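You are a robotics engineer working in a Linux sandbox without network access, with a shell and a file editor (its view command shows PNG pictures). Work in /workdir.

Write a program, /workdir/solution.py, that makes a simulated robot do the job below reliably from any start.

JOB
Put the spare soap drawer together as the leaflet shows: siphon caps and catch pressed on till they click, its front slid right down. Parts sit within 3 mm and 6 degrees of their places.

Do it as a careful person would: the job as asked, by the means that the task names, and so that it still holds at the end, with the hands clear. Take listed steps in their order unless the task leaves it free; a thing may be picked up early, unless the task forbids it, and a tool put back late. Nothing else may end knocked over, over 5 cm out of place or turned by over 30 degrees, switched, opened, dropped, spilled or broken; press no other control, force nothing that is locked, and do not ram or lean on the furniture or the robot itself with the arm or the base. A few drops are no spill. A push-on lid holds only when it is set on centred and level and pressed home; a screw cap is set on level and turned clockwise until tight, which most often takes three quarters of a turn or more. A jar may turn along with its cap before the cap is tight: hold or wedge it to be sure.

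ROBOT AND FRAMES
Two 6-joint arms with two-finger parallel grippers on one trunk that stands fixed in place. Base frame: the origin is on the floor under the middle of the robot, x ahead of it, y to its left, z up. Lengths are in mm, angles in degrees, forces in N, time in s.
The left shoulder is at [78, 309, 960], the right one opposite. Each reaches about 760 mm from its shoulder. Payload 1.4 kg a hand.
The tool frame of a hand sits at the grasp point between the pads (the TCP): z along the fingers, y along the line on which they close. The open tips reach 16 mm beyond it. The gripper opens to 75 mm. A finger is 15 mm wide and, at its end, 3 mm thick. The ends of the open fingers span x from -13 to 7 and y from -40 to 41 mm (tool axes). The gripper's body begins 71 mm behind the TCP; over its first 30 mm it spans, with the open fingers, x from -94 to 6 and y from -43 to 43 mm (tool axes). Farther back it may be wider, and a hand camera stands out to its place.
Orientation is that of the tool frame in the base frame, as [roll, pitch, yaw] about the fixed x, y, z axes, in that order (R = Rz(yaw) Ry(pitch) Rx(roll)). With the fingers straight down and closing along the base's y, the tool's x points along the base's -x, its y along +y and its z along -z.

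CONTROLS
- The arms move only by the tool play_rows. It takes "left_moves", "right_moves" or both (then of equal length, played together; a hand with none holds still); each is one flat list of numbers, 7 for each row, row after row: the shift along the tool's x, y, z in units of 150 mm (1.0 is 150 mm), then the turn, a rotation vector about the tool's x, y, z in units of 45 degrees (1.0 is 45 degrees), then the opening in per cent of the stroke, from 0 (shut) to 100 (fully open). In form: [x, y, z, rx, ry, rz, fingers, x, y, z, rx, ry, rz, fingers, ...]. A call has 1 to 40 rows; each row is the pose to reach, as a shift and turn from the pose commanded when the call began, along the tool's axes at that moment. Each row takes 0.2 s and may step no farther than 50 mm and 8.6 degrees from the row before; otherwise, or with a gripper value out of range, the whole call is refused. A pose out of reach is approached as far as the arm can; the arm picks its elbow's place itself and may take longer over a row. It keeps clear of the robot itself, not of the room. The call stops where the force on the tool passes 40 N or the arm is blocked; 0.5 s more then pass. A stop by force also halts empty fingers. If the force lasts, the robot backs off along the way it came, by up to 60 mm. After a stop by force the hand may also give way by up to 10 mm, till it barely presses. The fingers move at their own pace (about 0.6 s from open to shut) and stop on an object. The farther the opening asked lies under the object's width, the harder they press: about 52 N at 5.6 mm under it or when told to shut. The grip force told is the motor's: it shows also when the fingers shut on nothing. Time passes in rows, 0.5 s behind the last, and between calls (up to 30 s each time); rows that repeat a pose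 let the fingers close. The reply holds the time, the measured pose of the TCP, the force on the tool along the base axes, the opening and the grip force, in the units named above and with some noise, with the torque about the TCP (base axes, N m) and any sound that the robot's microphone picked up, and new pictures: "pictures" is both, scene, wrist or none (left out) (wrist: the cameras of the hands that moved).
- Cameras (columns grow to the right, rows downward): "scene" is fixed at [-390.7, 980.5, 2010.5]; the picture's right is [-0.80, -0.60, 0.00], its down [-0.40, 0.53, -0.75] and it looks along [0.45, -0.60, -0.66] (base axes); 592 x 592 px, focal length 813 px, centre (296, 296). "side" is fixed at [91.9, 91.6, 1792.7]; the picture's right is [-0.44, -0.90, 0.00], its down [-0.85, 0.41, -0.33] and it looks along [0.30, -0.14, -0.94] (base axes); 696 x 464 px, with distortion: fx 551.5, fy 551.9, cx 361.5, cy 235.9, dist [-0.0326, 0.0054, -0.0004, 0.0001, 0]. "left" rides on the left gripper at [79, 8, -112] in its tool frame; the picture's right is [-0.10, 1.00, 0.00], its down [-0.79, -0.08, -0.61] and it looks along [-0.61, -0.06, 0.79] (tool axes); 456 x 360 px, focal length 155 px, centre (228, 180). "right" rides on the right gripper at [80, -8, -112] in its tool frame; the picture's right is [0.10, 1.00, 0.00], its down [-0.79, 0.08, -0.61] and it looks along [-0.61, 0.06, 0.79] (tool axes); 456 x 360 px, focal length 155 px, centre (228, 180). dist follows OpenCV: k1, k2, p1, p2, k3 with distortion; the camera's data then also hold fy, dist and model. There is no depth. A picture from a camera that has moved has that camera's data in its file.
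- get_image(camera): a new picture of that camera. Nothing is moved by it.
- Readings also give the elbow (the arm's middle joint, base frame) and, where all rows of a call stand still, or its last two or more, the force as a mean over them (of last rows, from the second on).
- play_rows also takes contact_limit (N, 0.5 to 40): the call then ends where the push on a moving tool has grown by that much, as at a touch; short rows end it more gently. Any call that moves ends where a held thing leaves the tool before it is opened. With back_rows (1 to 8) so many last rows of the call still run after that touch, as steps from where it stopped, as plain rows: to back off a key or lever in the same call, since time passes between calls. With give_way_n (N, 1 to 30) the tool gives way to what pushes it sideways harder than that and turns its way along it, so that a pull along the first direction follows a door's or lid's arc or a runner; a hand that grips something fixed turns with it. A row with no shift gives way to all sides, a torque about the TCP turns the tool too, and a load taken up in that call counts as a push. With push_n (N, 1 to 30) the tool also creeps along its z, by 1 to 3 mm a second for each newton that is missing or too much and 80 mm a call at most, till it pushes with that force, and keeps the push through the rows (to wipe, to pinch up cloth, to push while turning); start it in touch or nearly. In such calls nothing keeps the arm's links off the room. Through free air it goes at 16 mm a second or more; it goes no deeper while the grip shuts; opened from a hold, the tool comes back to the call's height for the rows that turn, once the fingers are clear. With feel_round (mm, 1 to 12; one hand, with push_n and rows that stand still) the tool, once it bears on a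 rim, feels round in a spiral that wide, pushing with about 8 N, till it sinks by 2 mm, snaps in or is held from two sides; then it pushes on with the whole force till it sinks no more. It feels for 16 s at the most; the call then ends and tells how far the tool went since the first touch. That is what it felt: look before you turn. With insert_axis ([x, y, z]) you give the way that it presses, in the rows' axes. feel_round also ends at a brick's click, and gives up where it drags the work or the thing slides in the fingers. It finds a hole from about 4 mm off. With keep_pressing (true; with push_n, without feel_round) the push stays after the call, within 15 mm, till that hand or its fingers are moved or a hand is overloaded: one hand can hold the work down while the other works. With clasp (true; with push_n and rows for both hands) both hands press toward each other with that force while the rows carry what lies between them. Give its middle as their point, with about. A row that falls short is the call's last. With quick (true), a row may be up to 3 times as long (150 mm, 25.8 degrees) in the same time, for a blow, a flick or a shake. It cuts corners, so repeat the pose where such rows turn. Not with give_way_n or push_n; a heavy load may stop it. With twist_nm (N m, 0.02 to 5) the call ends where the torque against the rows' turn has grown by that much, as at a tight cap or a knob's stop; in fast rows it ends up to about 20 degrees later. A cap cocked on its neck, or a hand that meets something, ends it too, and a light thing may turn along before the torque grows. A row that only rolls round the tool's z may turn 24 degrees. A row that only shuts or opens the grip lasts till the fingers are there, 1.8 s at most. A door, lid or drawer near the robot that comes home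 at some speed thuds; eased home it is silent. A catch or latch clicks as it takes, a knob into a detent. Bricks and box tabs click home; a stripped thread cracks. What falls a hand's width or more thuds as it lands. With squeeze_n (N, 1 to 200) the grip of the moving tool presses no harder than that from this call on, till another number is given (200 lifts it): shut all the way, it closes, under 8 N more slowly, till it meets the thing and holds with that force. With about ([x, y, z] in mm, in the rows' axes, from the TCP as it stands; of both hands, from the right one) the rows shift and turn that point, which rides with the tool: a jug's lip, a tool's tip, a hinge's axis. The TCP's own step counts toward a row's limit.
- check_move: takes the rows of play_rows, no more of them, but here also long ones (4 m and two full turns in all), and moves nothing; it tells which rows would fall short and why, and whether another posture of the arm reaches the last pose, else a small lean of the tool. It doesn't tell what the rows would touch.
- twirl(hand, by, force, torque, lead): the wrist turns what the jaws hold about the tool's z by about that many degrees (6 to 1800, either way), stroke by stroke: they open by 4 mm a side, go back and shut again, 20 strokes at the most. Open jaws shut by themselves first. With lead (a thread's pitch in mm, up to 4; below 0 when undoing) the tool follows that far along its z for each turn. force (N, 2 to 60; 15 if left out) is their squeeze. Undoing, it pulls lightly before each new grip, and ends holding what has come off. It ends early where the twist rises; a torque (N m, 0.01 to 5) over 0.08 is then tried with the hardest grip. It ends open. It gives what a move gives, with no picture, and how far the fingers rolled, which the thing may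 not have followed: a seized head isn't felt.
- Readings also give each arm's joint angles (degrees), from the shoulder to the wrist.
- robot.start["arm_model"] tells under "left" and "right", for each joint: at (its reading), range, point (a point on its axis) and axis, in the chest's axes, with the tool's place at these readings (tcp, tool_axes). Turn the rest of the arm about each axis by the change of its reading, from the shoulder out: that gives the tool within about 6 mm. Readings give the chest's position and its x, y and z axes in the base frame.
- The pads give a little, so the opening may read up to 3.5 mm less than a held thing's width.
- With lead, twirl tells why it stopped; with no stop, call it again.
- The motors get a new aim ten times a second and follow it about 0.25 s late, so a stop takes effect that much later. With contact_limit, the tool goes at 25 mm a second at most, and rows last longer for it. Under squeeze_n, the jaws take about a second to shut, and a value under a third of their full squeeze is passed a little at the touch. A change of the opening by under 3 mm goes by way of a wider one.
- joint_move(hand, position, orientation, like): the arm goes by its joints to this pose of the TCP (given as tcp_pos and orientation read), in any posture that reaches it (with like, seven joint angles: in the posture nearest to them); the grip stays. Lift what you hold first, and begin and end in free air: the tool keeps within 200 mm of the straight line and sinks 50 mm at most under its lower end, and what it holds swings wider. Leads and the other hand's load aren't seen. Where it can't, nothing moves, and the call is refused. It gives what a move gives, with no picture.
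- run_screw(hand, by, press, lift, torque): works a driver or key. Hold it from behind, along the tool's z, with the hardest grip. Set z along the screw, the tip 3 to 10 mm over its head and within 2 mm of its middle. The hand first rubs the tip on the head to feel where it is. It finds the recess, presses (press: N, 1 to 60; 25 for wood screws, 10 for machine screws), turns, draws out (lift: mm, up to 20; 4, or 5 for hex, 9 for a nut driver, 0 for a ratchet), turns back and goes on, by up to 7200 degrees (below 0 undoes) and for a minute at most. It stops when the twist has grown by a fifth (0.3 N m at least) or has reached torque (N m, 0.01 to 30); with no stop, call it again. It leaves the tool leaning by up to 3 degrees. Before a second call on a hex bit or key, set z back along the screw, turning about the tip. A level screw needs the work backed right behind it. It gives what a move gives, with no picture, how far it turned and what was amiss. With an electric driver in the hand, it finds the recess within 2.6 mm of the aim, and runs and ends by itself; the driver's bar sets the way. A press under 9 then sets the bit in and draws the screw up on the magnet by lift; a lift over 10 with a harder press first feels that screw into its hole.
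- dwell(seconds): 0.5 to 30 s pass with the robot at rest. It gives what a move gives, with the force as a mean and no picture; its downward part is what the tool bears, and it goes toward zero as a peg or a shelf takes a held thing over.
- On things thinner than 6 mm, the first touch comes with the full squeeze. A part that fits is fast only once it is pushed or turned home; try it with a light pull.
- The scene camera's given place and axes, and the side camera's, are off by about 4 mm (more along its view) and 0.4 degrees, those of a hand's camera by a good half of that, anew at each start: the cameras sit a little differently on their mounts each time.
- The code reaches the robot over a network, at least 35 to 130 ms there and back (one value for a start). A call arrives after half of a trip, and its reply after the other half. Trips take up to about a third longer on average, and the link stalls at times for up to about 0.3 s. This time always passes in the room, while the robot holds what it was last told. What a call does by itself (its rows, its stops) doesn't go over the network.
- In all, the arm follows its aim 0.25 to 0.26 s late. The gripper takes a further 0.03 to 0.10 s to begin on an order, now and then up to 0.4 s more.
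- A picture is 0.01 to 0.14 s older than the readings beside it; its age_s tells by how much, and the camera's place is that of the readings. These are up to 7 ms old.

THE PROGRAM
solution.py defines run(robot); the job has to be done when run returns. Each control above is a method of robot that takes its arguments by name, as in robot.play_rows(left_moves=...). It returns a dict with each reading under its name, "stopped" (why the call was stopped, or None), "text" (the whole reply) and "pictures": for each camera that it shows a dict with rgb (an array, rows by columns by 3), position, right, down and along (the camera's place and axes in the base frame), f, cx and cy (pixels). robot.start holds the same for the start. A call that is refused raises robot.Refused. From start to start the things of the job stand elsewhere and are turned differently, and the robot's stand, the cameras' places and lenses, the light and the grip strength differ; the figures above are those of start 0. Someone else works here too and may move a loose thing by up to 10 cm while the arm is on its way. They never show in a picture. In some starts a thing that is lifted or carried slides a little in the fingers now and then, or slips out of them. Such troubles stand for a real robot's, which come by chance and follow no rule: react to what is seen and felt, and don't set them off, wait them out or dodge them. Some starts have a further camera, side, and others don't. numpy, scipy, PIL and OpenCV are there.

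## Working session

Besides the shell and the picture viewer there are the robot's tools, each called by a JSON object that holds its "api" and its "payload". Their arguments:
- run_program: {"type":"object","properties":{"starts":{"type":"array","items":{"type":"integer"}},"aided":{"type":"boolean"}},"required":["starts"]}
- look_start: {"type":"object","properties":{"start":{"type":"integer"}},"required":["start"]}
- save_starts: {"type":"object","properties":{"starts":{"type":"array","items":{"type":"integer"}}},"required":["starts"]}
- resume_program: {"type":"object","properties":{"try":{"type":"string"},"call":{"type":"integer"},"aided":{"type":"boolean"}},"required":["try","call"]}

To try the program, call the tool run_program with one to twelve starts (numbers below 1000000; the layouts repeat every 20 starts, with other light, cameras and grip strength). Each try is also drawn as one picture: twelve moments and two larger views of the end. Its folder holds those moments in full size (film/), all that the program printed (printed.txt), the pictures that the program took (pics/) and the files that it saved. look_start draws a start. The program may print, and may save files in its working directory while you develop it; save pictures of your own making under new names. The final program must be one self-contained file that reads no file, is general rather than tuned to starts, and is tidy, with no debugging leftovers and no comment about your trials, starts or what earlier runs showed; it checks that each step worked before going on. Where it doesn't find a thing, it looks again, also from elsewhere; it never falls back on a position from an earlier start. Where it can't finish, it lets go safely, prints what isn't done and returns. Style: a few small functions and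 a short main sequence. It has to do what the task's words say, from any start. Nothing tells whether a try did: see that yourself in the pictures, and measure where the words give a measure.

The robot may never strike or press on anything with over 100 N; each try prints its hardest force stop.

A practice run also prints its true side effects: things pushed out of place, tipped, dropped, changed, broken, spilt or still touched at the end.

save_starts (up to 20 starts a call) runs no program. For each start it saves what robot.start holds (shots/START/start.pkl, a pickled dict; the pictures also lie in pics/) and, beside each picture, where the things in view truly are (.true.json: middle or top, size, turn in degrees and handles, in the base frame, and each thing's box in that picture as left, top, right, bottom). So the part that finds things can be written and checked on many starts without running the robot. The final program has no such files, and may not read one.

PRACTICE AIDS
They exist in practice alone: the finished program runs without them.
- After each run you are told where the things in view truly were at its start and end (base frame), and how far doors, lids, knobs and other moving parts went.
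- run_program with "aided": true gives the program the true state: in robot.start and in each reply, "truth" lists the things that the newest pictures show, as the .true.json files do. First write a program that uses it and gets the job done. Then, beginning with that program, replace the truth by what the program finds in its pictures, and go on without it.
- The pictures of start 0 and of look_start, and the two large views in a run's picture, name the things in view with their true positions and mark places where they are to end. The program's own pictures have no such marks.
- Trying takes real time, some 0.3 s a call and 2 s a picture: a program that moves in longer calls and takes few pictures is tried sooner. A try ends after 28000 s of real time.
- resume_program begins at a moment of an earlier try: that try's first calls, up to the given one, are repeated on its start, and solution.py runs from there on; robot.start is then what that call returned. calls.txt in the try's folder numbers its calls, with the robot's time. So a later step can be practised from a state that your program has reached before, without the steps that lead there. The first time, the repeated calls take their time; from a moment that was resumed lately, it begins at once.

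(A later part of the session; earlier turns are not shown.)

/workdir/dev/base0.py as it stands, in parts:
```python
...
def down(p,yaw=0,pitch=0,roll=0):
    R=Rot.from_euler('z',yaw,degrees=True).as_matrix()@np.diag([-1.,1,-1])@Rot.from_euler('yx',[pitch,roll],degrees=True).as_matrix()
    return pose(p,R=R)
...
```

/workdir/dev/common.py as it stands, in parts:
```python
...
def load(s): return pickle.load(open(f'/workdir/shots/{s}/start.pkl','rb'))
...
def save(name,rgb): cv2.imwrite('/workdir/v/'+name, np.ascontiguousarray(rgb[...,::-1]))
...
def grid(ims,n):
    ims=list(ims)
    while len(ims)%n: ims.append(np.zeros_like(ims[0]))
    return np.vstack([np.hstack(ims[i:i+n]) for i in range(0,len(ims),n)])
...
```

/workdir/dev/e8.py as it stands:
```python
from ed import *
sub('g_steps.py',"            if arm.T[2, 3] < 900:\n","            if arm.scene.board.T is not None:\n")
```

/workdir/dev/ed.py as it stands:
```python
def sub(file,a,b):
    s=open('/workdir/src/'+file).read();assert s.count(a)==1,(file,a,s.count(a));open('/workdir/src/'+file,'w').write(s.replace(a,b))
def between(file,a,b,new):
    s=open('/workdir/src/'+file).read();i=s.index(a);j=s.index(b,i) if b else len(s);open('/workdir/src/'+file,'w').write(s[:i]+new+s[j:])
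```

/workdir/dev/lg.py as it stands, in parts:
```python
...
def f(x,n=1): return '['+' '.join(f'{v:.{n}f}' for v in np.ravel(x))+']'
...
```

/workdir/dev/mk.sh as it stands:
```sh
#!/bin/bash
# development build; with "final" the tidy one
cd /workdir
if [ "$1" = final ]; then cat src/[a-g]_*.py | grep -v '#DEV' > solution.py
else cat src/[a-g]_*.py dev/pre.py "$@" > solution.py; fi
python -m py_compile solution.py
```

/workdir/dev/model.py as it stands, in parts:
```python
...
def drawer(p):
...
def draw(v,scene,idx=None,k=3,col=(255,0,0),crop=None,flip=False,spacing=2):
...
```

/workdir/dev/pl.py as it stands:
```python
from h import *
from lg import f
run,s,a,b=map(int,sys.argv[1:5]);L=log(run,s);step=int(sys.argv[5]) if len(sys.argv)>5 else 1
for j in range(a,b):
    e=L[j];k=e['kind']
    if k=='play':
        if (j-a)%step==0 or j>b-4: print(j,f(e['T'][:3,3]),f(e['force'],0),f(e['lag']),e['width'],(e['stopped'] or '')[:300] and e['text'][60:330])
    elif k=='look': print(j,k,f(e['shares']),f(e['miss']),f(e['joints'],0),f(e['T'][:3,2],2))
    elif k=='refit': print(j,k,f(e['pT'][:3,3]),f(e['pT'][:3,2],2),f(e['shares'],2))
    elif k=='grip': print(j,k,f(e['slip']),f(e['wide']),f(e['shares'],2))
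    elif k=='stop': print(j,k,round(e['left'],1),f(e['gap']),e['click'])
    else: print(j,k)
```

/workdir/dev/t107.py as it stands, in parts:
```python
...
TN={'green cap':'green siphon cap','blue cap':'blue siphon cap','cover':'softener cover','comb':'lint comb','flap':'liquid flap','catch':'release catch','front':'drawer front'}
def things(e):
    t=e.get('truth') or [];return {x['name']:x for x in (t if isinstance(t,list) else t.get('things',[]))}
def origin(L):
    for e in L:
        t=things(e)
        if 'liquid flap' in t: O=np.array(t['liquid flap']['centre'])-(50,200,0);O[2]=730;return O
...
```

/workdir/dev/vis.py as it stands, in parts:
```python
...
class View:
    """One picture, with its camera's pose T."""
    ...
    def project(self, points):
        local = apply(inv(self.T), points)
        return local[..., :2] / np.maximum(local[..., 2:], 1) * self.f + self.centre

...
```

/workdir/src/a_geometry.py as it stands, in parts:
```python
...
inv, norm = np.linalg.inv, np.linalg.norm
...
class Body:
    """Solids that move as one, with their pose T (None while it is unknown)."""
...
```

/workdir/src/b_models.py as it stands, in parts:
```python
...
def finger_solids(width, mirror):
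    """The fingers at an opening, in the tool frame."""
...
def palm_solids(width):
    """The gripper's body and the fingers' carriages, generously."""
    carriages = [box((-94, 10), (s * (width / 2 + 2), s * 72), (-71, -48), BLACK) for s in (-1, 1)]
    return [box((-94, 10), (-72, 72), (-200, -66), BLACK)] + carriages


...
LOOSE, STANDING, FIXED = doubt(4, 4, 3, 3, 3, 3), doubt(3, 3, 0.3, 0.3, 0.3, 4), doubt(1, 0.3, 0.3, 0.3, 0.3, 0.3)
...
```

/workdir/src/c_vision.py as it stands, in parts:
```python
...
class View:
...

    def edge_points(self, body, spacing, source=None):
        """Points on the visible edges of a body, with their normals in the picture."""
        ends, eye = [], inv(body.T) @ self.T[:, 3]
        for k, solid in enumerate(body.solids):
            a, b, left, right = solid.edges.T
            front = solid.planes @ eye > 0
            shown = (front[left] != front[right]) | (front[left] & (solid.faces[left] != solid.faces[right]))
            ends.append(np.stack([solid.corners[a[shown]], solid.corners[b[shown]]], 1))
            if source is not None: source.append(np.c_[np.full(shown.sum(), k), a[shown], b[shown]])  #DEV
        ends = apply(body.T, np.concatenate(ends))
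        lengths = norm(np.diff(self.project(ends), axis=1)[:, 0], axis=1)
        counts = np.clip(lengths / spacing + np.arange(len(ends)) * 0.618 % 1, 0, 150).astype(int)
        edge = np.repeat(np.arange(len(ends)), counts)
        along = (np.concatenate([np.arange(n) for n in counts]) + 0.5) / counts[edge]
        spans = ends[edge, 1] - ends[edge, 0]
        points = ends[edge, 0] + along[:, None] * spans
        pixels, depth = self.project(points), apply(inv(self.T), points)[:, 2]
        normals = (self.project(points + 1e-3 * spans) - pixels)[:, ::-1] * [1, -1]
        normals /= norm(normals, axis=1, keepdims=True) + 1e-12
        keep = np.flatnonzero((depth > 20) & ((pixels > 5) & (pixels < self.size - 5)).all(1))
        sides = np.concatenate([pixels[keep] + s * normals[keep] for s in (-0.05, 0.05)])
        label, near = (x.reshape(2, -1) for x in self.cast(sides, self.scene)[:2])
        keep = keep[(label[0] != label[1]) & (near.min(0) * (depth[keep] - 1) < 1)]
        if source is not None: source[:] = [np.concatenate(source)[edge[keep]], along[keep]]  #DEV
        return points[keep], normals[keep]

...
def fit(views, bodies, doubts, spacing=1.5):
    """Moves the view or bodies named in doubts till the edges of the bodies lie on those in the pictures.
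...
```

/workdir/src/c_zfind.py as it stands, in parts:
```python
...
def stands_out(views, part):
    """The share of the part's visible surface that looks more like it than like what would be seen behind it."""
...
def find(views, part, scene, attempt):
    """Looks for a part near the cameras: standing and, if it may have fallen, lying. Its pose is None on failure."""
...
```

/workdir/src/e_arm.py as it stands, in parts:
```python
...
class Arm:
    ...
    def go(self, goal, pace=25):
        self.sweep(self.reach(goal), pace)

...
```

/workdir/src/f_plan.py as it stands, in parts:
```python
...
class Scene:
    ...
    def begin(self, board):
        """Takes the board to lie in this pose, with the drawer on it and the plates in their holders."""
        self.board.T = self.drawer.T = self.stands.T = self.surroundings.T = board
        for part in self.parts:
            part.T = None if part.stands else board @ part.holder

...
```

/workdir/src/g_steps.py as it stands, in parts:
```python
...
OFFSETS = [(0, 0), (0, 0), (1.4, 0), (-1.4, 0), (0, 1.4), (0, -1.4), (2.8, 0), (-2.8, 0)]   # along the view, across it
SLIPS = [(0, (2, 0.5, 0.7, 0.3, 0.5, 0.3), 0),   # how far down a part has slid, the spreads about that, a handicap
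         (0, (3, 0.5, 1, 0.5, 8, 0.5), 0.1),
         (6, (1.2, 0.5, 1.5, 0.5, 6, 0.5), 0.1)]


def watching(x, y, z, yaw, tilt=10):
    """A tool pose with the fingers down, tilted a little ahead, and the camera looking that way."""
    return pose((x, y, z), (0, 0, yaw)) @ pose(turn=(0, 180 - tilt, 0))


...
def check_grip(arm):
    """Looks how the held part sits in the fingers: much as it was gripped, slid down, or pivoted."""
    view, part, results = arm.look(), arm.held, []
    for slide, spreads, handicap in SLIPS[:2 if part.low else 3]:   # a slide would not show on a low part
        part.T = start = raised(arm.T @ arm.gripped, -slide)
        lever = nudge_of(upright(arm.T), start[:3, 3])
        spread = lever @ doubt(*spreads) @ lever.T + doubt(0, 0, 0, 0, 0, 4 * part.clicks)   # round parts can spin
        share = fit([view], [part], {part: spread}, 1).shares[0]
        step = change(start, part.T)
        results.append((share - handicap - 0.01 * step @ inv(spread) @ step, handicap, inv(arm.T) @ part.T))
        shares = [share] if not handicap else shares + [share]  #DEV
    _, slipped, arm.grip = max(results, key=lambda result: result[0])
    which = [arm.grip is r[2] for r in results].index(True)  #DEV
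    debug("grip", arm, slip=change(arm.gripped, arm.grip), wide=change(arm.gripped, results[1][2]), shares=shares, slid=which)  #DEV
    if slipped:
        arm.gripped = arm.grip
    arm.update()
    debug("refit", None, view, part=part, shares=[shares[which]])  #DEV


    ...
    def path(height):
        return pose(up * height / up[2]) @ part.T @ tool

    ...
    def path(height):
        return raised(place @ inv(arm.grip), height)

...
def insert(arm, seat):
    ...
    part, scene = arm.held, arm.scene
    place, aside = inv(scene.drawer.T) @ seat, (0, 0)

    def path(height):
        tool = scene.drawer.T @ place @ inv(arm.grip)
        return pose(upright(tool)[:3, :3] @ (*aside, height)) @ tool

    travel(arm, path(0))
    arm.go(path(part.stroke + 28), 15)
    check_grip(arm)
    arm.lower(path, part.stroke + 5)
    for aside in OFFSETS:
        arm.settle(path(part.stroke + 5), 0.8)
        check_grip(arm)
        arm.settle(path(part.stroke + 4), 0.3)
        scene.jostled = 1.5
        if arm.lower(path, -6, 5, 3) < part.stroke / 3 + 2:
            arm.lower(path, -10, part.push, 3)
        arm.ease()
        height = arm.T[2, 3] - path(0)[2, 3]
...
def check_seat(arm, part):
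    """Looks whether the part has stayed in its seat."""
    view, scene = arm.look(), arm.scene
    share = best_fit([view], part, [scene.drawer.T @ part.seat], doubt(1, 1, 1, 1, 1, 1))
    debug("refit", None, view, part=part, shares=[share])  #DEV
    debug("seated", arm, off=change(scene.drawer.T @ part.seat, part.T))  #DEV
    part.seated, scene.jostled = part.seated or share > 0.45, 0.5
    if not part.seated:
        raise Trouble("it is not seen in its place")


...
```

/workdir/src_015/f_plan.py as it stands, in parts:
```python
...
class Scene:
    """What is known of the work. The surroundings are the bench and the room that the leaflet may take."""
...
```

```bash
cd /workdir/dev; python pl.py 33 6317 218 345 2 | cut -c1-170; python vw.py 33 2 360 2 6317:195,324
```

```text
218 [341.8 282.7 783.2] [3 -0 -2] [-0.2 -0.8 -0.3 0.3 0.0 -0.1] 5.1 
220 [424.4 -45.8 845.8] [-2 3 -0] [0.1 -0.8 1.3 -0.4 0.3 0.3] 5.1 
222 look [0.7 0.8] [-1.7 -1.0 -4.6 0.5 0.2 1.5] [45 66 31 79 85 -44] [-0.00 -0.08 -1.00]
223 grip [1.1 0.2 0.4 -0.0 -0.2 -0.3] [1.1 0.3 0.4 -0.1 -0.3 -0.4] [0.76 0.74 0.72]
224 refit [423.4 -39.9 824.2] [0.00 -0.00 1.00] [0.76]
226 [422.3 -43.2 840.0] [3 -2 0] [0.1 -1.3 1.3 -0.9 -0.1 -0.2] 5.1 
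228 [424.1 -44.6 832.9] [7 -6 -1] [0.3 -1.5 1.4 -0.9 0.0 -0.1] 5.1 
230 [422.4 -46.0 830.7] [4 -2 -0] [0.1 -1.2 0.4 -0.3 0.2 0.0] 5.1 
232 settle
233 look [0.7 0.8] [1.0 1.5 -0.5 0.3 0.4 0.1] [45 65 38 74 85 -45] [-0.00 -0.07 -1.00]
234 grip [1.0 0.2 0.6 -0.1 -0.2 -0.3] [1.0 0.2 0.6 -0.1 -0.5 -0.3] [0.77 0.76 0.75]
235 refit [422.9 -39.9 805.3] [0.00 -0.00 1.00] [0.77]
236 [423.9 -45.7 833.6] [-1 2 -1] [0.1 -0.9 0.3 -0.2 0.2 0.1] 5.1 
238 [424.0 -46.2 833.2] [3 -3 -0] [0.0 0.5 -0.5 0.4 0.1 0.2] 5.1 
240 [423.3 -45.0 832.5] [-2 2 0] [0.0 0.6 -0.3 -0.1 0.0 0.2] 5.1 
241 settle
242 [424.3 -46.7 830.4] [3 -3 -0] [-0.0 0.3 0.5 -0.4 -0.1 0.2] 5.1 
244 [424.3 -45.9 826.0] [-0 -1 -0] [0.0 -1.2 1.9 -1.5 -0.1 0.2] 5.1 
246 [424.2 -45.7 825.6] [-0 1 2] [0.0 -0.1 1.0 -0.9 -0.1 0.2] 5.1 
248 [424.4 -44.9 824.7] [-1 2 2] [0.0 1.5 -0.1 -0.4 -0.5 0.1] 5.1 
250 [424.4 -45.5 825.8] [3 -4 2] [-0.1 0.0 0.2 -0.1 -0.2 -0.1] 5.1 
251 stop 28.8 [0.9 -0.1 28.8 -0.0 -0.5 -0.0] False
252 [425.8 -46.2 839.0] [1 -2 -0] [0.1 -0.1 1.1 -0.6 0.1 0.1] 5.1 
254 [424.3 -45.7 833.8] [-3 4 -1] [0.0 0.2 0.6 -0.4 -0.4 0.0] 5.1 
256 settle
257 look [0.7 0.8] [1.5 -0.4 0.5 0.1 0.2 -0.2] [45 65 37 74 85 -45] [-0.00 -0.06 -1.00]
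258 grip [1.1 0.2 0.4 -0.1 -0.2 -0.4] [1.0 0.3 0.4 -0.1 -0.3 -0.5] [0.72 0.71 0.73]
259 refit [423.3 -40.7 806.0] [0.00 -0.00 1.00] [0.72]
260 [423.1 -45.6 830.2] [-1 1 -1] [-0.1 -0.8 0.2 -0.2 -0.2 -0.2] 5.1 
262 [423.7 -44.5 827.4] [3 -3 0] [-0.0 -0.9 0.2 -0.1 0.1 -0.1] 5.1 
264 [423.9 -45.5 830.6] [-0 0 -0] [-0.0 -0.7 -0.5 0.3 0.1 0.1] 5.1 
265 settle
266 [423.4 -46.7 828.9] [-1 2 -1] [-0.2 -0.8 0.0 -0.0 0.2 0.1] 5.1 
268 [425.6 -45.8 826.4] [2 -3 0] [-0.1 0.3 0.6 -0.3 0.1 0.0] 5.1 
270 [425.3 -45.6 825.8] [2 -2 4] [-0.1 0.9 0.5 -0.3 -0.1 -0.2] 5.1 
272 [424.9 -45.8 825.4] [3 -3 6] [-0.1 1.7 0.4 -0.2 -0.4 -0.4] 5.1 
274 stop 30.0 [0.7 -1.5 30.0 -0.0 -0.4 -0.0] False
276 [424.0 -45.8 829.4] [1 0 0] [-0.0 0.4 -0.6 0.6 -0.3 -0.1] 5.1 
278 settle
279 look [0.8 0.8] [2.7 -0.7 1.9 0.2 -0.6 -1.2] [45 65 36 74 85 -45] [0.00 -0.07 -1.00]
280 grip [1.0 0.2 0.4 -0.1 -0.3 -0.5] [1.0 0.3 0.5 -0.1 -0.5 -0.6] [0.75 0.75 0.72]
281 refit [427.3 -43.3 809.3] [-0.01 0.00 1.00] [0.75]
282 [426.2 -48.6 834.1] [-3 4 -0] [-0.1 -0.2 1.4 -0.7 -0.2 -0.1] 5.1 
284 [424.7 -46.0 828.0] [-1 1 -1] [-0.1 -0.5 -0.3 0.3 -0.1 -0.4] 5.1 
286 settle
288 [426.4 -47.7 829.6] [2 -3 -1] [-0.1 -0.7 1.1 -0.9 0.1 -0.0] 5.1 
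290 [426.4 -47.6 827.8] [2 -2 2] [-0.2 0.0 0.7 -0.7 0.0 0.1] 5.1 
292 [426.4 -47.3 826.8] [1 0 3] [-0.2 0.9 0.8 -1.0 -0.1 -0.0] 5.1 
294 [426.6 -47.8 827.6] [-0 0 -0] [-0.0 -0.8 1.7 -1.1 -0.1 -0.0] 5.1 
295 stop 30.7 [0.5 -0.6 30.7 0.0 -0.1 0.0] False
296 [427.7 -49.2 837.7] [-2 1 -1] [-0.0 0.1 0.5 -0.1 -0.1 0.0] 5.1 
298 [425.5 -44.9 831.2] [1 -2 -0] [-0.2 -1.2 0.4 -0.2 -0.2 -0.3] 5.1 
299 settle
300 look [0.9 0.8] [1.8 -0.9 -1.5 0.1 0.4 -0.8] [45 66 37 74 85 -45] [-0.00 -0.06 -1.00]
301 grip [1.1 0.2 0.4 -0.1 -0.1 -0.4] [1.1 0.3 0.4 -0.1 -0.1 -0.5] [0.75 0.75 0.78]
302 refit [425.2 -40.1 805.3] [0.00 -0.01 1.00] [0.75]
304 [427.0 -45.5 833.2] [-3 2 -0] [-0.4 0.6 -0.4 0.3 -0.2 -0.3] 5.1 
306 [426.6 -43.3 829.5] [-1 1 0] [-0.3 -0.1 0.6 -0.5 -0.3 -0.2] 5.1 
308 [427.2 -43.5 829.0] [3 -3 -1] [-0.1 -0.9 0.3 -0.2 0.0 0.1] 5.1 
309 settle
310 [427.2 -43.0 828.3] [1 -1 -1] [-0.1 -1.1 1.1 -1.1 0.0 0.1] 5.1 
312 [427.5 -44.5 826.8] [4 -4 2] [-0.0 -0.1 0.2 -0.5 0.1 -0.0] 5.1 
314 [428.3 -44.4 826.2] [1 -1 1] [0.1 0.1 1.9 -1.6 -0.0 -0.1] 5.1 
316 [427.9 -44.2 826.6] [-1 1 -1] [-0.0 0.1 -0.0 -0.1 -0.1 -0.0] 5.1 
317 stop 29.8 [0.7 -0.1 29.8 -0.0 -0.3 0.1] False
318 [428.4 -44.5 836.2] [-3 3 -0] [0.0 0.3 -0.3 0.2 0.0 -0.0] 5.1 
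320 [427.5 -44.4 826.6] [3 -3 2] [-0.1 0.4 -1.1 0.9 -0.3 -0.1] 5.1 
322 [428.9 -45.8 832.1] [4 -5 -0] [0.0 -1.0 0.8 -0.3 -0.0 -0.1] 5.1 
323 settle
324 look [0.9 0.8] [2.3 0.3 -1.4 0.2 0.5 -0.2] [45 66 34 75 84 -45] [-0.01 -0.07 -1.00]
325 grip [1.2 0.1 0.1 -0.0 -0.1 -0.3] [1.2 0.2 0.1 -0.1 -0.2 -0.4] [0.67 0.67 0.72]
326 refit [429.1 -40.8 806.8] [0.01 0.00 1.00] [0.67]
327 settle
328 [428.4 -47.2 830.2] [6 -5 -1] [-0.2 -1.3 1.8 -1.1 0.0 -0.1] 5.1 
330 [429.1 -45.6 825.7] [4 -5 2] [0.0 -1.2 2.1 -1.5 0.3 0.2] 5.1 
332 [429.2 -45.2 825.3] [4 -4 5] [-0.1 1.2 0.2 -0.6 -0.1 -0.4] 5.1 
334 [429.0 -45.6 824.7] [3 -2 7] [-0.1 1.1 1.7 -2.0 -0.6 -0.5] 5.1 
336 stop 28.5 [-0.0 -0.6 28.5 0.3 -0.2 0.1] False
338 [427.6 -45.4 833.3] [-0 1 -2] [0.1 -1.3 0.5 -0.4 0.0 0.1] 5.1 
340 settle
341 look [0.8 0.8] [2.5 0.9 -0.3 0.0 0.3 -0.0] [45 66 36 75 85 -45] [-0.00 -0.07 -1.00]
342 grip [1.1 0.2 0.4 -0.0 -0.2 -0.3] [1.1 0.2 0.5 -0.1 -0.3 -0.3] [0.74 0.73 0.70]
343 refit [428.6 -41.2 808.4] [-0.00 -0.00 1.00] [0.74]
344 [427.0 -44.8 831.8] [4 -3 -1] [0.1 -1.4 0.8 -0.7 -0.2 0.2] 5.1 
```

View /workdir/v/a.png

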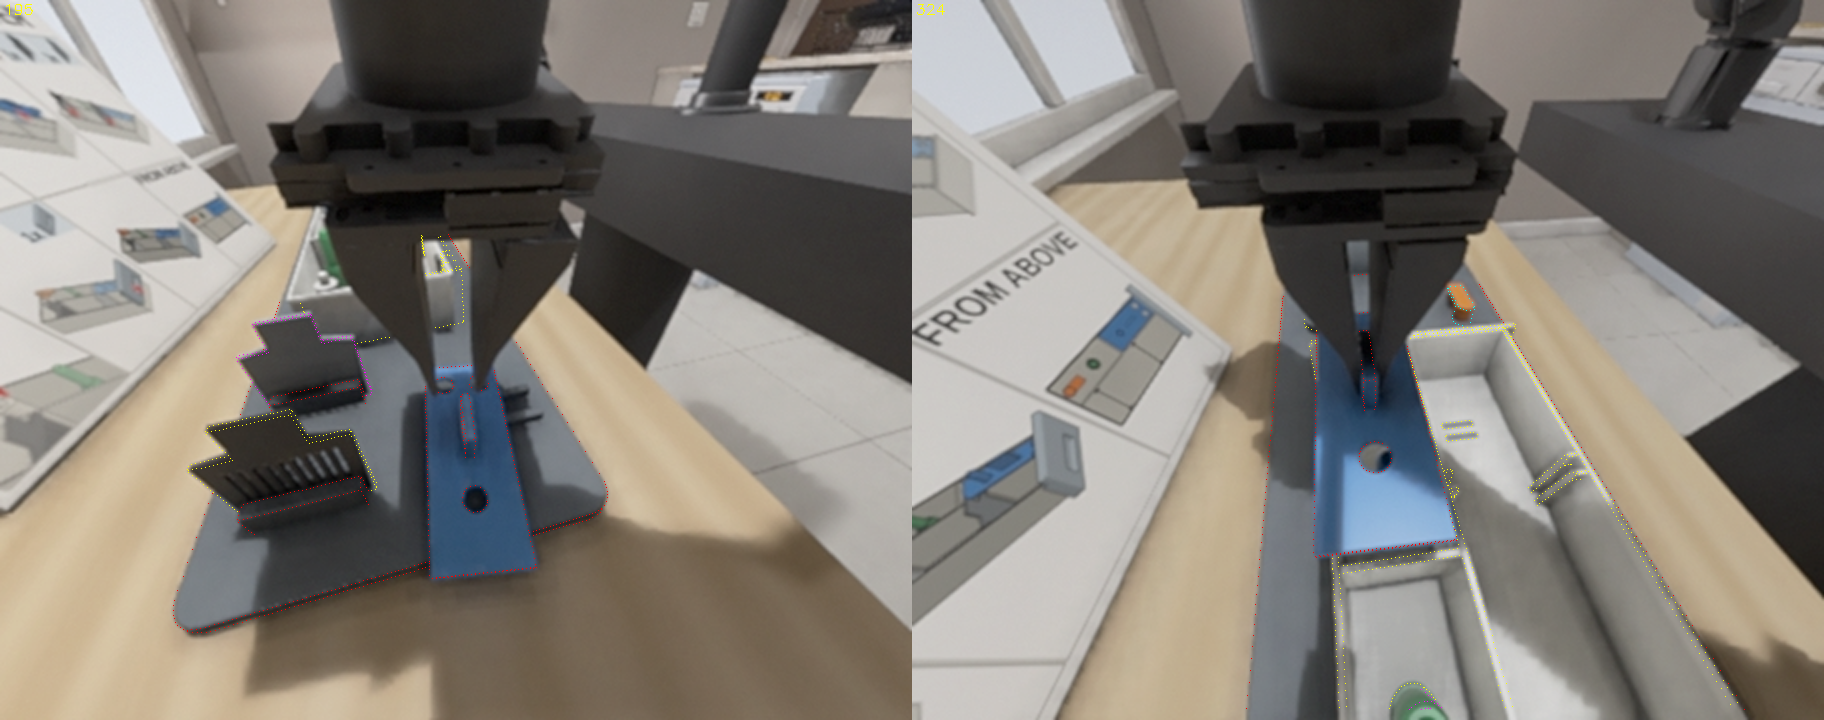

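```bash
cd /workdir/dev; python - <<'E'
from ed import *
between('g_steps.py','SLIPS = [','\n\ndef watching','''SLIPS = [(0, (2, 0.5, 0.7, 0.3, 0.5, 0.3), 0),   # how far down a part has slid, the spreads about that, a handicap
         (6, (1.2, 0.5, 1.5, 0.5, 3, 0.5), 0.1)]
''')
sub('g_steps.py','much as it was gripped, slid down, or pivoted.','much as it was gripped, or slid down.')
sub('g_steps.py','SLIPS[:2 if part.low else 3]','SLIPS[:1 if part.low else 2]')
sub('g_steps.py','''    arm.go(path(part.stroke + 28), 15)
    check_grip(arm)
''','''    arm.go(path(part.stroke + 28), 15)
    scene.jostled = max(scene.jostled, 0.7)
    check_grip(arm)
''')
sub('g_steps.py','part.seated or share > 0.45, 0.5','part.seated or share > 0.45, 0.1')
E
cat t124.py; cat sf.py | head -40
```

```text
from vw import *
from lg import f
from t107 import things
run=int(sys.argv[1])
for d in sorted(glob.glob(f'/workdir/runs/{run:03d}_*')):
  s=int(d.split('start')[-1]);L=log(run,s);print('==',s)
  for i,e in enumerate(L):
    if e['kind']=='find' and e['part']==sys.argv[2]:
        t=things(e).get({'catch':'release catch','front':'drawer front'}[sys.argv[2]])
        print(i,'none' if e['pT'] is None else (f(e['pT'][:3,3]),f(e['pT'][:3,2],2),f(e['pT'][:3,0],2)),'%.2f'%e['share'],t and (t['centre'],t['yaw'],t['tilt']))
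from h import *
import inspect
def shapefit(make,groups,sig,pose_doubt,rounds=6,p0=None,reach=(5,4,3,3,2,2,2,2),verbose=True):
    """groups: list of [T0, views]; the part has one pose per group. sig: dict param->prior sd"""
    names=list(sig);d={k:v.default for k,v in inspect.signature(make).parameters.items()};d.update(p0 or {})
    p=np.array([d[k] for k in names],float);pp=p.copy();n=len(p);Ts=[g[0].copy() for g in groups]
    mk=lambda p:make(**{**d,**dict(zip(names,p))})
    for it in range(rounds):
        S=mk(p);dS=[mk(p+np.eye(n)[i]*.01) for i in range(n)]
        dC=[np.stack([(dS[i][k].corners-S[k].corners)/.01 for i in range(n)],-1) for k in range(len(S))]
        N=n+6*len(groups);data=[]
        for gi,g in enumerate(groups):
            b=Body(S,Ts[gi])
            for v in g[1]:
                sc=v.scene;v.scene=sc+[b];src=[]
                P,nm=v.edge_points(b,1.5,src)
                if len(P)>5:
                    sh=np.arange(-reach[it],reach[it]+.1,.5);scr,share=v.edge_scores(P,nm,sh);Jp=v.jacobian(P,nm,b.T[:3,3])
                    dP=np.array([dC[k][a]*(1-t)+dC[k][c]*t for (k,a,c),t in zip(*src)])
                    J=np.zeros((len(P),N));J[:,:n]=np.einsum('ni,nik->nk',Jp[:,:3]@b.T[:3,:3],dP);J[:,n+6*gi:n+6*gi+6]=Jp
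                    data.append((J,scr,share))
                v.scene=sc
        J,scr,share=map(np.concatenate,zip(*data))
        pr=inv(block_diag(np.diag([sig[k]**2 for k in names]),*[pose_doubt(g[0]) for g in groups]));back=np.concatenate([pp-p]+[change(T,g[0]) for T,g in zip(Ts,groups)]);step=0*back
        for w in np.geomspace(reach[it]/2,.7,6):
            f,st=best_peaks(scr,sh,J@step,w);m=(f-J@step)/w;wt=share*st**2/(st**2+9)/(1+(m/.6)**2)**2/w**2
            left=inv((J.T*wt)@J+pr);step=left@(J.T@(wt*f)+pr@back)
        p=p+step[:n];Ts=[nudged(T,s) for T,s in zip(Ts,step[n:].reshape(-1,6))]
    if verbose: print(', '.join(f'{k}={x:.2f}({s:.2f})' for k,x,s in zip(names,p,np.sqrt(np.diag(left)))),'match',np.mean(abs(f-J@step)<.7).round(2))
    return {**d,**dict(zip(names,p))},Ts
```

```bash
cd /workdir/dev; cat > t133.py <<'E'
from vw import *
from lg import f
from t107 import things,TN
def setup(L,i):
    e=L[i];looks=[j for j in range(i) if L[j]['kind']=='look'][-3:];sc=Scene();P=dict((n,T) for n,T in e['poses'] if isinstance(n,str))
    sc.begin(e['poses'][0][1]);sc.drawer.T=e['poses'][1][1]
    for p in sc.parts: p.T=P[p.name]
    part=next(p for p in sc.parts if p.name==e['part']);part.T=None;views=[]
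    for j in looks:
        a=L[j];hand=[Body(finger_solids(a['width'],1 if a['side']=='right' else -1),a['cam']@inv(a['mount'])),Body(palm_solids(a['width']),a['cam']@inv(a['mount']))]
        views.append(View(dict(rgb=a['rgb'],f=a['f'],cx=a['centre'][0],cy=a['centre'][1]),a['cam'],sc.bodies+hand+[sc.surroundings]))
    return sc,part,views
if __name__=='__main__':
    run,s,i=map(int,sys.argv[1:4]);L=log(run,s);sc,part,views=setup(L,i);print(things(L[i]).get(TN[part.name]))
    part.failed=[np.eye(4)];_bf=best_fit
    import h
    def best_fit(views,body,poses,*a,**k):
        if len(poses)>1:
            for T in poses:
                body.T=T;(sh,),(m,),_=fit(views,[body],{body:LOOSE});print('  ',f(body.T[:3,3]),f(body.T[:3,2],2),f(body.T[:3,0],2),'%.2f %.0f %.2f'%(sh,m,stands_out(views,body)))
        return _bf(views,body,poses,*a,**k)
    h.best_fit=best_fit
    for k in range(2):
        part.T=None;find(views,part,sc,0);print('->',part.T is not None and (f(part.T[:3,3]),f(part.T[:3,2],2)))
    c=part.T[:3,3];save('a.png',grid([draw(v,b,8,(*v.project(c),50,50)) for b in ([],[part]) for v in views],3))
E
python t133.py 33 6312 495
```

```text
{'name': 'release catch', 'centre': [300.0, -265.0, 739.0], 'size': [41.0, 18.0, 18.0], 'yaw': 120.0, 'tilt': 180, 'foot_top_z': [730.0, 748.0]}
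   [420.4 88.6 782.1] [-0.01 0.03 1.00] [-0.01 -1.00 0.03] 0.43 -2 0.13
   [307.4 -286.2 721.6] [-0.02 0.05 1.00] [-0.50 0.86 -0.06] 0.50 4 0.97
   [307.0 -284.3 712.8] [-0.01 0.02 1.00] [-0.52 0.85 -0.03] 0.77 67 0.99
   [294.3 -265.6 715.8] [-0.00 0.06 1.00] [0.54 -0.84 0.05] 0.57 18 0.99
   [307.3 -285.7 715.6] [-0.04 0.10 0.99] [-0.52 0.85 -0.10] 0.72 54 0.99
   [306.8 -284.0 712.2] [0.00 -0.00 1.00] [-0.53 0.85 0.00] 0.76 66 0.99
   [307.8 -288.7 727.3] [-0.17 0.41 0.89] [-0.45 0.77 -0.44] 0.65 38 0.98
   [295.2 -266.1 717.1] [-0.07 0.04 1.00] [0.58 -0.81 0.08] 0.50 2 0.99
   [295.3 -264.6 714.3] [-0.07 -0.01 1.00] [0.56 -0.83 0.03] 0.61 26 0.99
   [284.8 -267.8 721.6] [0.83 0.55 0.03] [0.42 -0.67 0.61] 0.48 -0 0.92
   [300.8 -261.0 728.8] [-0.81 -0.59 -0.01] [0.56 -0.77 0.30] 0.48 -1 0.87
   [285.9 -270.4 727.4] [0.85 0.53 -0.01] [0.44 -0.69 0.58] 0.52 7 0.92
   [301.0 -261.0 728.0] [-0.84 -0.54 -0.05] [0.54 -0.84 -0.04] 0.41 -15 0.85
   [301.4 -260.8 727.7] [-0.85 -0.53 -0.01] [0.44 -0.71 0.55] 0.43 -14 0.87
   [285.6 -271.0 727.8] [0.84 0.55 -0.01] [0.54 -0.84 -0.05] 0.47 -4 0.90
   [306.1 -284.3 745.1] [0.04 -0.00 -1.00] [-0.51 0.86 -0.02] 0.94 122 0.99
   [294.8 -263.7 743.3] [0.01 -0.03 -1.00] [0.50 -0.86 0.03] 0.46 -8 0.94
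   [295.9 -261.4 738.2] [0.01 -0.68 -0.73] [0.57 -0.60 0.56] 0.37 -34 0.93
-> ('[306.1 -284.4 744.9]', '[0.05 0.01 -1.00]')
   [420.4 88.6 782.1] [-0.01 0.03 1.00] [-0.01 -1.00 0.03] 0.45 -1 0.13
   [306.6 -284.8 713.3] [0.01 0.05 1.00] [-0.53 0.85 -0.04] 0.77 67 0.99
   [295.2 -265.5 715.2] [-0.05 0.07 1.00] [0.53 -0.84 0.08] 0.61 30 0.99
   [309.2 -283.2 715.2] [-0.17 -0.04 0.99] [-0.51 0.86 -0.05] 0.75 64 0.99
   [295.8 -264.9 713.6] [-0.10 0.04 0.99] [0.55 -0.83 0.09] 0.68 47 1.00
   [307.1 -285.5 715.1] [-0.02 0.10 0.99] [-0.52 0.85 -0.10] 0.75 62 0.99
   [306.5 -284.6 712.6] [0.02 0.04 1.00] [-0.53 0.85 -0.02] 0.77 69 0.99
   [295.5 -264.9 718.3] [-0.06 0.00 1.00] [0.55 -0.83 0.04] 0.49 -0 0.99
   [308.2 -288.6 728.1] [-0.22 0.42 0.88] [-0.44 0.76 -0.48] 0.66 42 0.98
   [306.0 -281.1 715.5] [0.01 -0.15 0.99] [-0.50 0.85 0.14] 0.57 18 0.97
   [288.9 -268.0 725.9] [0.88 0.47 0.08] [0.34 -0.73 0.60] 0.51 6 0.91
   [301.0 -260.9 727.3] [-0.84 -0.54 0.01] [0.46 -0.70 0.55] 0.46 -8 0.86
   [304.4 -258.7 723.0] [-0.88 -0.48 -0.06] [0.38 -0.76 0.53] 0.45 -7 0.93
   [301.3 -260.7 727.6] [-0.83 -0.56 0.03] [0.54 -0.80 0.25] 0.44 -10 0.88
   [300.8 -261.1 727.5] [-0.85 -0.53 -0.01] [0.53 -0.84 -0.05] 0.40 -18 0.84
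   [304.4 -259.2 727.2] [-0.86 -0.50 -0.05] [0.51 -0.86 -0.06] 0.56 13 0.91
   [306.2 -284.4 744.7] [0.02 0.00 -1.00] [-0.51 0.86 -0.01] 0.92 118 0.99
   [294.8 -263.8 744.1] [-0.00 -0.02 -1.00] [0.51 -0.86 0.02] 0.46 -7 0.94
-> ('[306.2 -284.4 744.7]', '[0.03 0.01 -1.00]')
```

View /workdir/v/a.png

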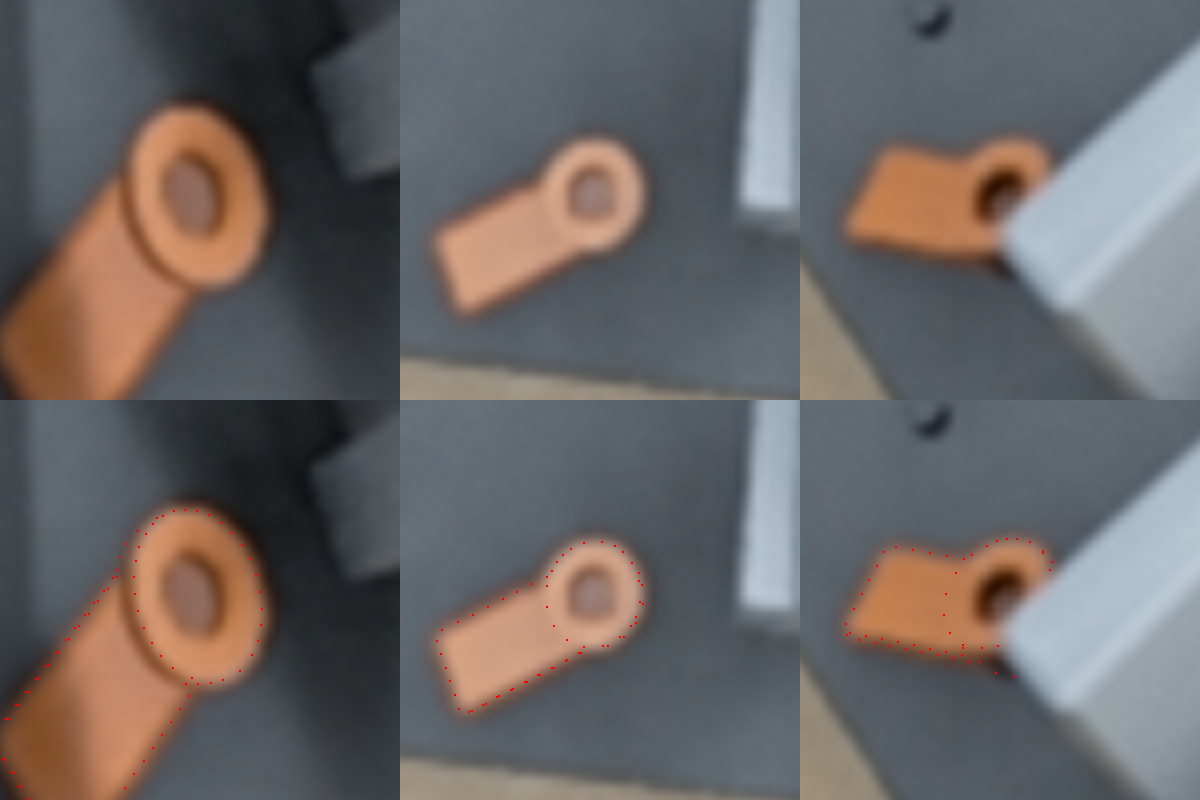

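```bash
cd /workdir/dev; cat > t134.py <<'E'
from vw import *
from t107 import things,origin
for run in map(int,sys.argv[1].split(',')):
  for d in sorted(glob.glob(f'/workdir/runs/{run:03d}_*')):
    s=int(d.split('start')[-1])
    try: L=log(run,s)
    except Exception: continue
    last=None;out=[];O=origin(L)
    for i,e in enumerate(L):
        if e['kind']=='shut' and plan=='catch': break
        if e['kind']=='plan': plan=e['name']
        t=things(e).get('release catch')
        if t:
            k=(tuple((np.array(t['centre'])-O).astype(int).tolist()),t['yaw'],t['tilt'])
            if last is None or norm(np.subtract(k[0],last[0]))>3 or abs(k[2]-last[2])>3: out.append((i,k))
            last=k
    if len(out)>1 or out and out[0][1][2]>2: print(run,s,s%20,out)
E
python t134.py 17,18,19,20,21,22,23,24,25,26,27,28,29,30,31,32,33; ls ../shots | wc -l; python - <<'E'
import json,glob,collections
C=collections.Counter();n=0
for d in sorted(glob.glob('/workdir/shots/*')):
    T={}
    for f in glob.glob(d+'/**/*.true.json',recursive=True):
        j=json.load(open(f));j=j if isinstance(j,list) else j.get('things',[])
        for x in j: T[x['name']]=x
    n+=1
    for k in ('release catch','green siphon cap','blue siphon cap','drawer front','softener cover'):
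        if k in T and T[k].get('tilt',0)>25: print(d,k,T[k]['tilt'],T[k]['centre'])
print(n)
E
```

```text
17 1019 19 [(9, ((-33, -182, 9), 108.0, 0)), (46, ((-75, -219, 9), 119.0, 0))]
17 1033 13 [(4, ((-46, -208, 9), 29.0, 0)), (42, ((-36, -243, 9), -6.0, 90))]
23 5 5 [(4, ((-70, -206, 9), -90.0, 0)), (109, ((-70, -209, 7), -90.0, 29))]
25 12 12 [(4, ((-37, -207, 9), 121.0, 0)), (65, ((-41, -203, 7), 122.0, 30))]
25 14 14 [(4, ((-70, -206, 9), -90.0, 0)), (161, ((-57, -103, 7), -87.0, 29))]
25 9 9 [(3, ((-77, -222, 9), -107.0, 0)), (170, ((-73, -208, 7), -107.0, 28))]
28 5023 3 [(4, ((-62, -187, 9), -84.0, 0)), (527, ((-19, -223, 9), -58.0, 0))]
29 6002 2 [(4, ((-68, -200, 9), 144.0, 0)), (471, ((15, -234, 12), 141.0, 150)), (482, ((12, -239, 9), 141.0, 179))]
30 6102 2 [(3, ((-68, -200, 9), 144.0, 0)), (29, ((-49, -258, 9), 178.0, 5)), (40, ((-48, -261, 9), -179.0, 0))]
33 6312 12 [(4, ((-37, -207, 9), 121.0, 0)), (66, ((-85, -235, 9), 120.0, 180))]
20
20
```

```bash
cd /workdir/dev; rm -f g_blue.pkl g_green.pkl g_comb.pkl g_flap.pkl; python - <<'E'
from ed import *
import glob,os
sub('c_vision.py','def edge_points(self, body, spacing, source=None):','def edge_points(self, body, spacing):')
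sub('c_vision.py','''        for k, solid in enumerate(body.solids):
            a, b, left''','''        for solid in body.solids:
            a, b, left''')
s=open('/workdir/src/c_vision.py').read()
open('/workdir/src/c_vision.py','w').write(''.join(l for l in s.splitlines(True) if 'source is not None' not in l))
for f in sorted(glob.glob('/workdir/src/[b-g]_*.py')):
    s=open(f).read();open(f,'w').write('\n\n'+s.strip('\n')+'\n')
f='/workdir/src/a_geometry.py';s=open(f).read();open(f,'w').write(s.strip('\n')+'\n')
E
cd ..; dev/mk.sh final; awk 'length>120' solution.py; wc solution.py; grep -n -i "debug\|DEV\|print\|truth" solution.py; python -m pyflakes solution.py 2>&1 | head; python -m pycodestyle --max-line-length=120 solution.py 2>&1 | head; tail -25 solution.py
```

```text
 1330  8752 66736 solution.py
70:    """Covariance from standard deviations."""
1327:        print(f"Stopped: {trouble}. Not fitted:", ", ".join(part.name for part in scene.parts if not part.seated))
python3.13: No module named pyflakes
python3.13: No module named pycodestyle
            else:
                set_down(move.arm, end)
                part.doubt = STANDING
        except Trouble as trouble:
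            recover(move.arm, origin)
            part.failed.append(move.start)
            part.T = None
            arms = sorted(arms, key=lambda arm: arm is not move.arm)
    raise Trouble(f"the {part.name} would not go into its place")


def run(robot):
    scene = Scene()
    arms = [Arm(robot, side, scene) for side in ("right", "left")]
    try:
        park(arms[1])
        find_board(arms[0])
        survey(arms, scene.parts)
        for part in scene.parts:
            assemble(arms, part)
    except Trouble as trouble:
        print(f"Stopped: {trouble}. Not fitted:", ", ".join(part.name for part in scene.parts if not part.seated))
    for arm in arms:
        with suppress(Trouble):
            park(arm)
```

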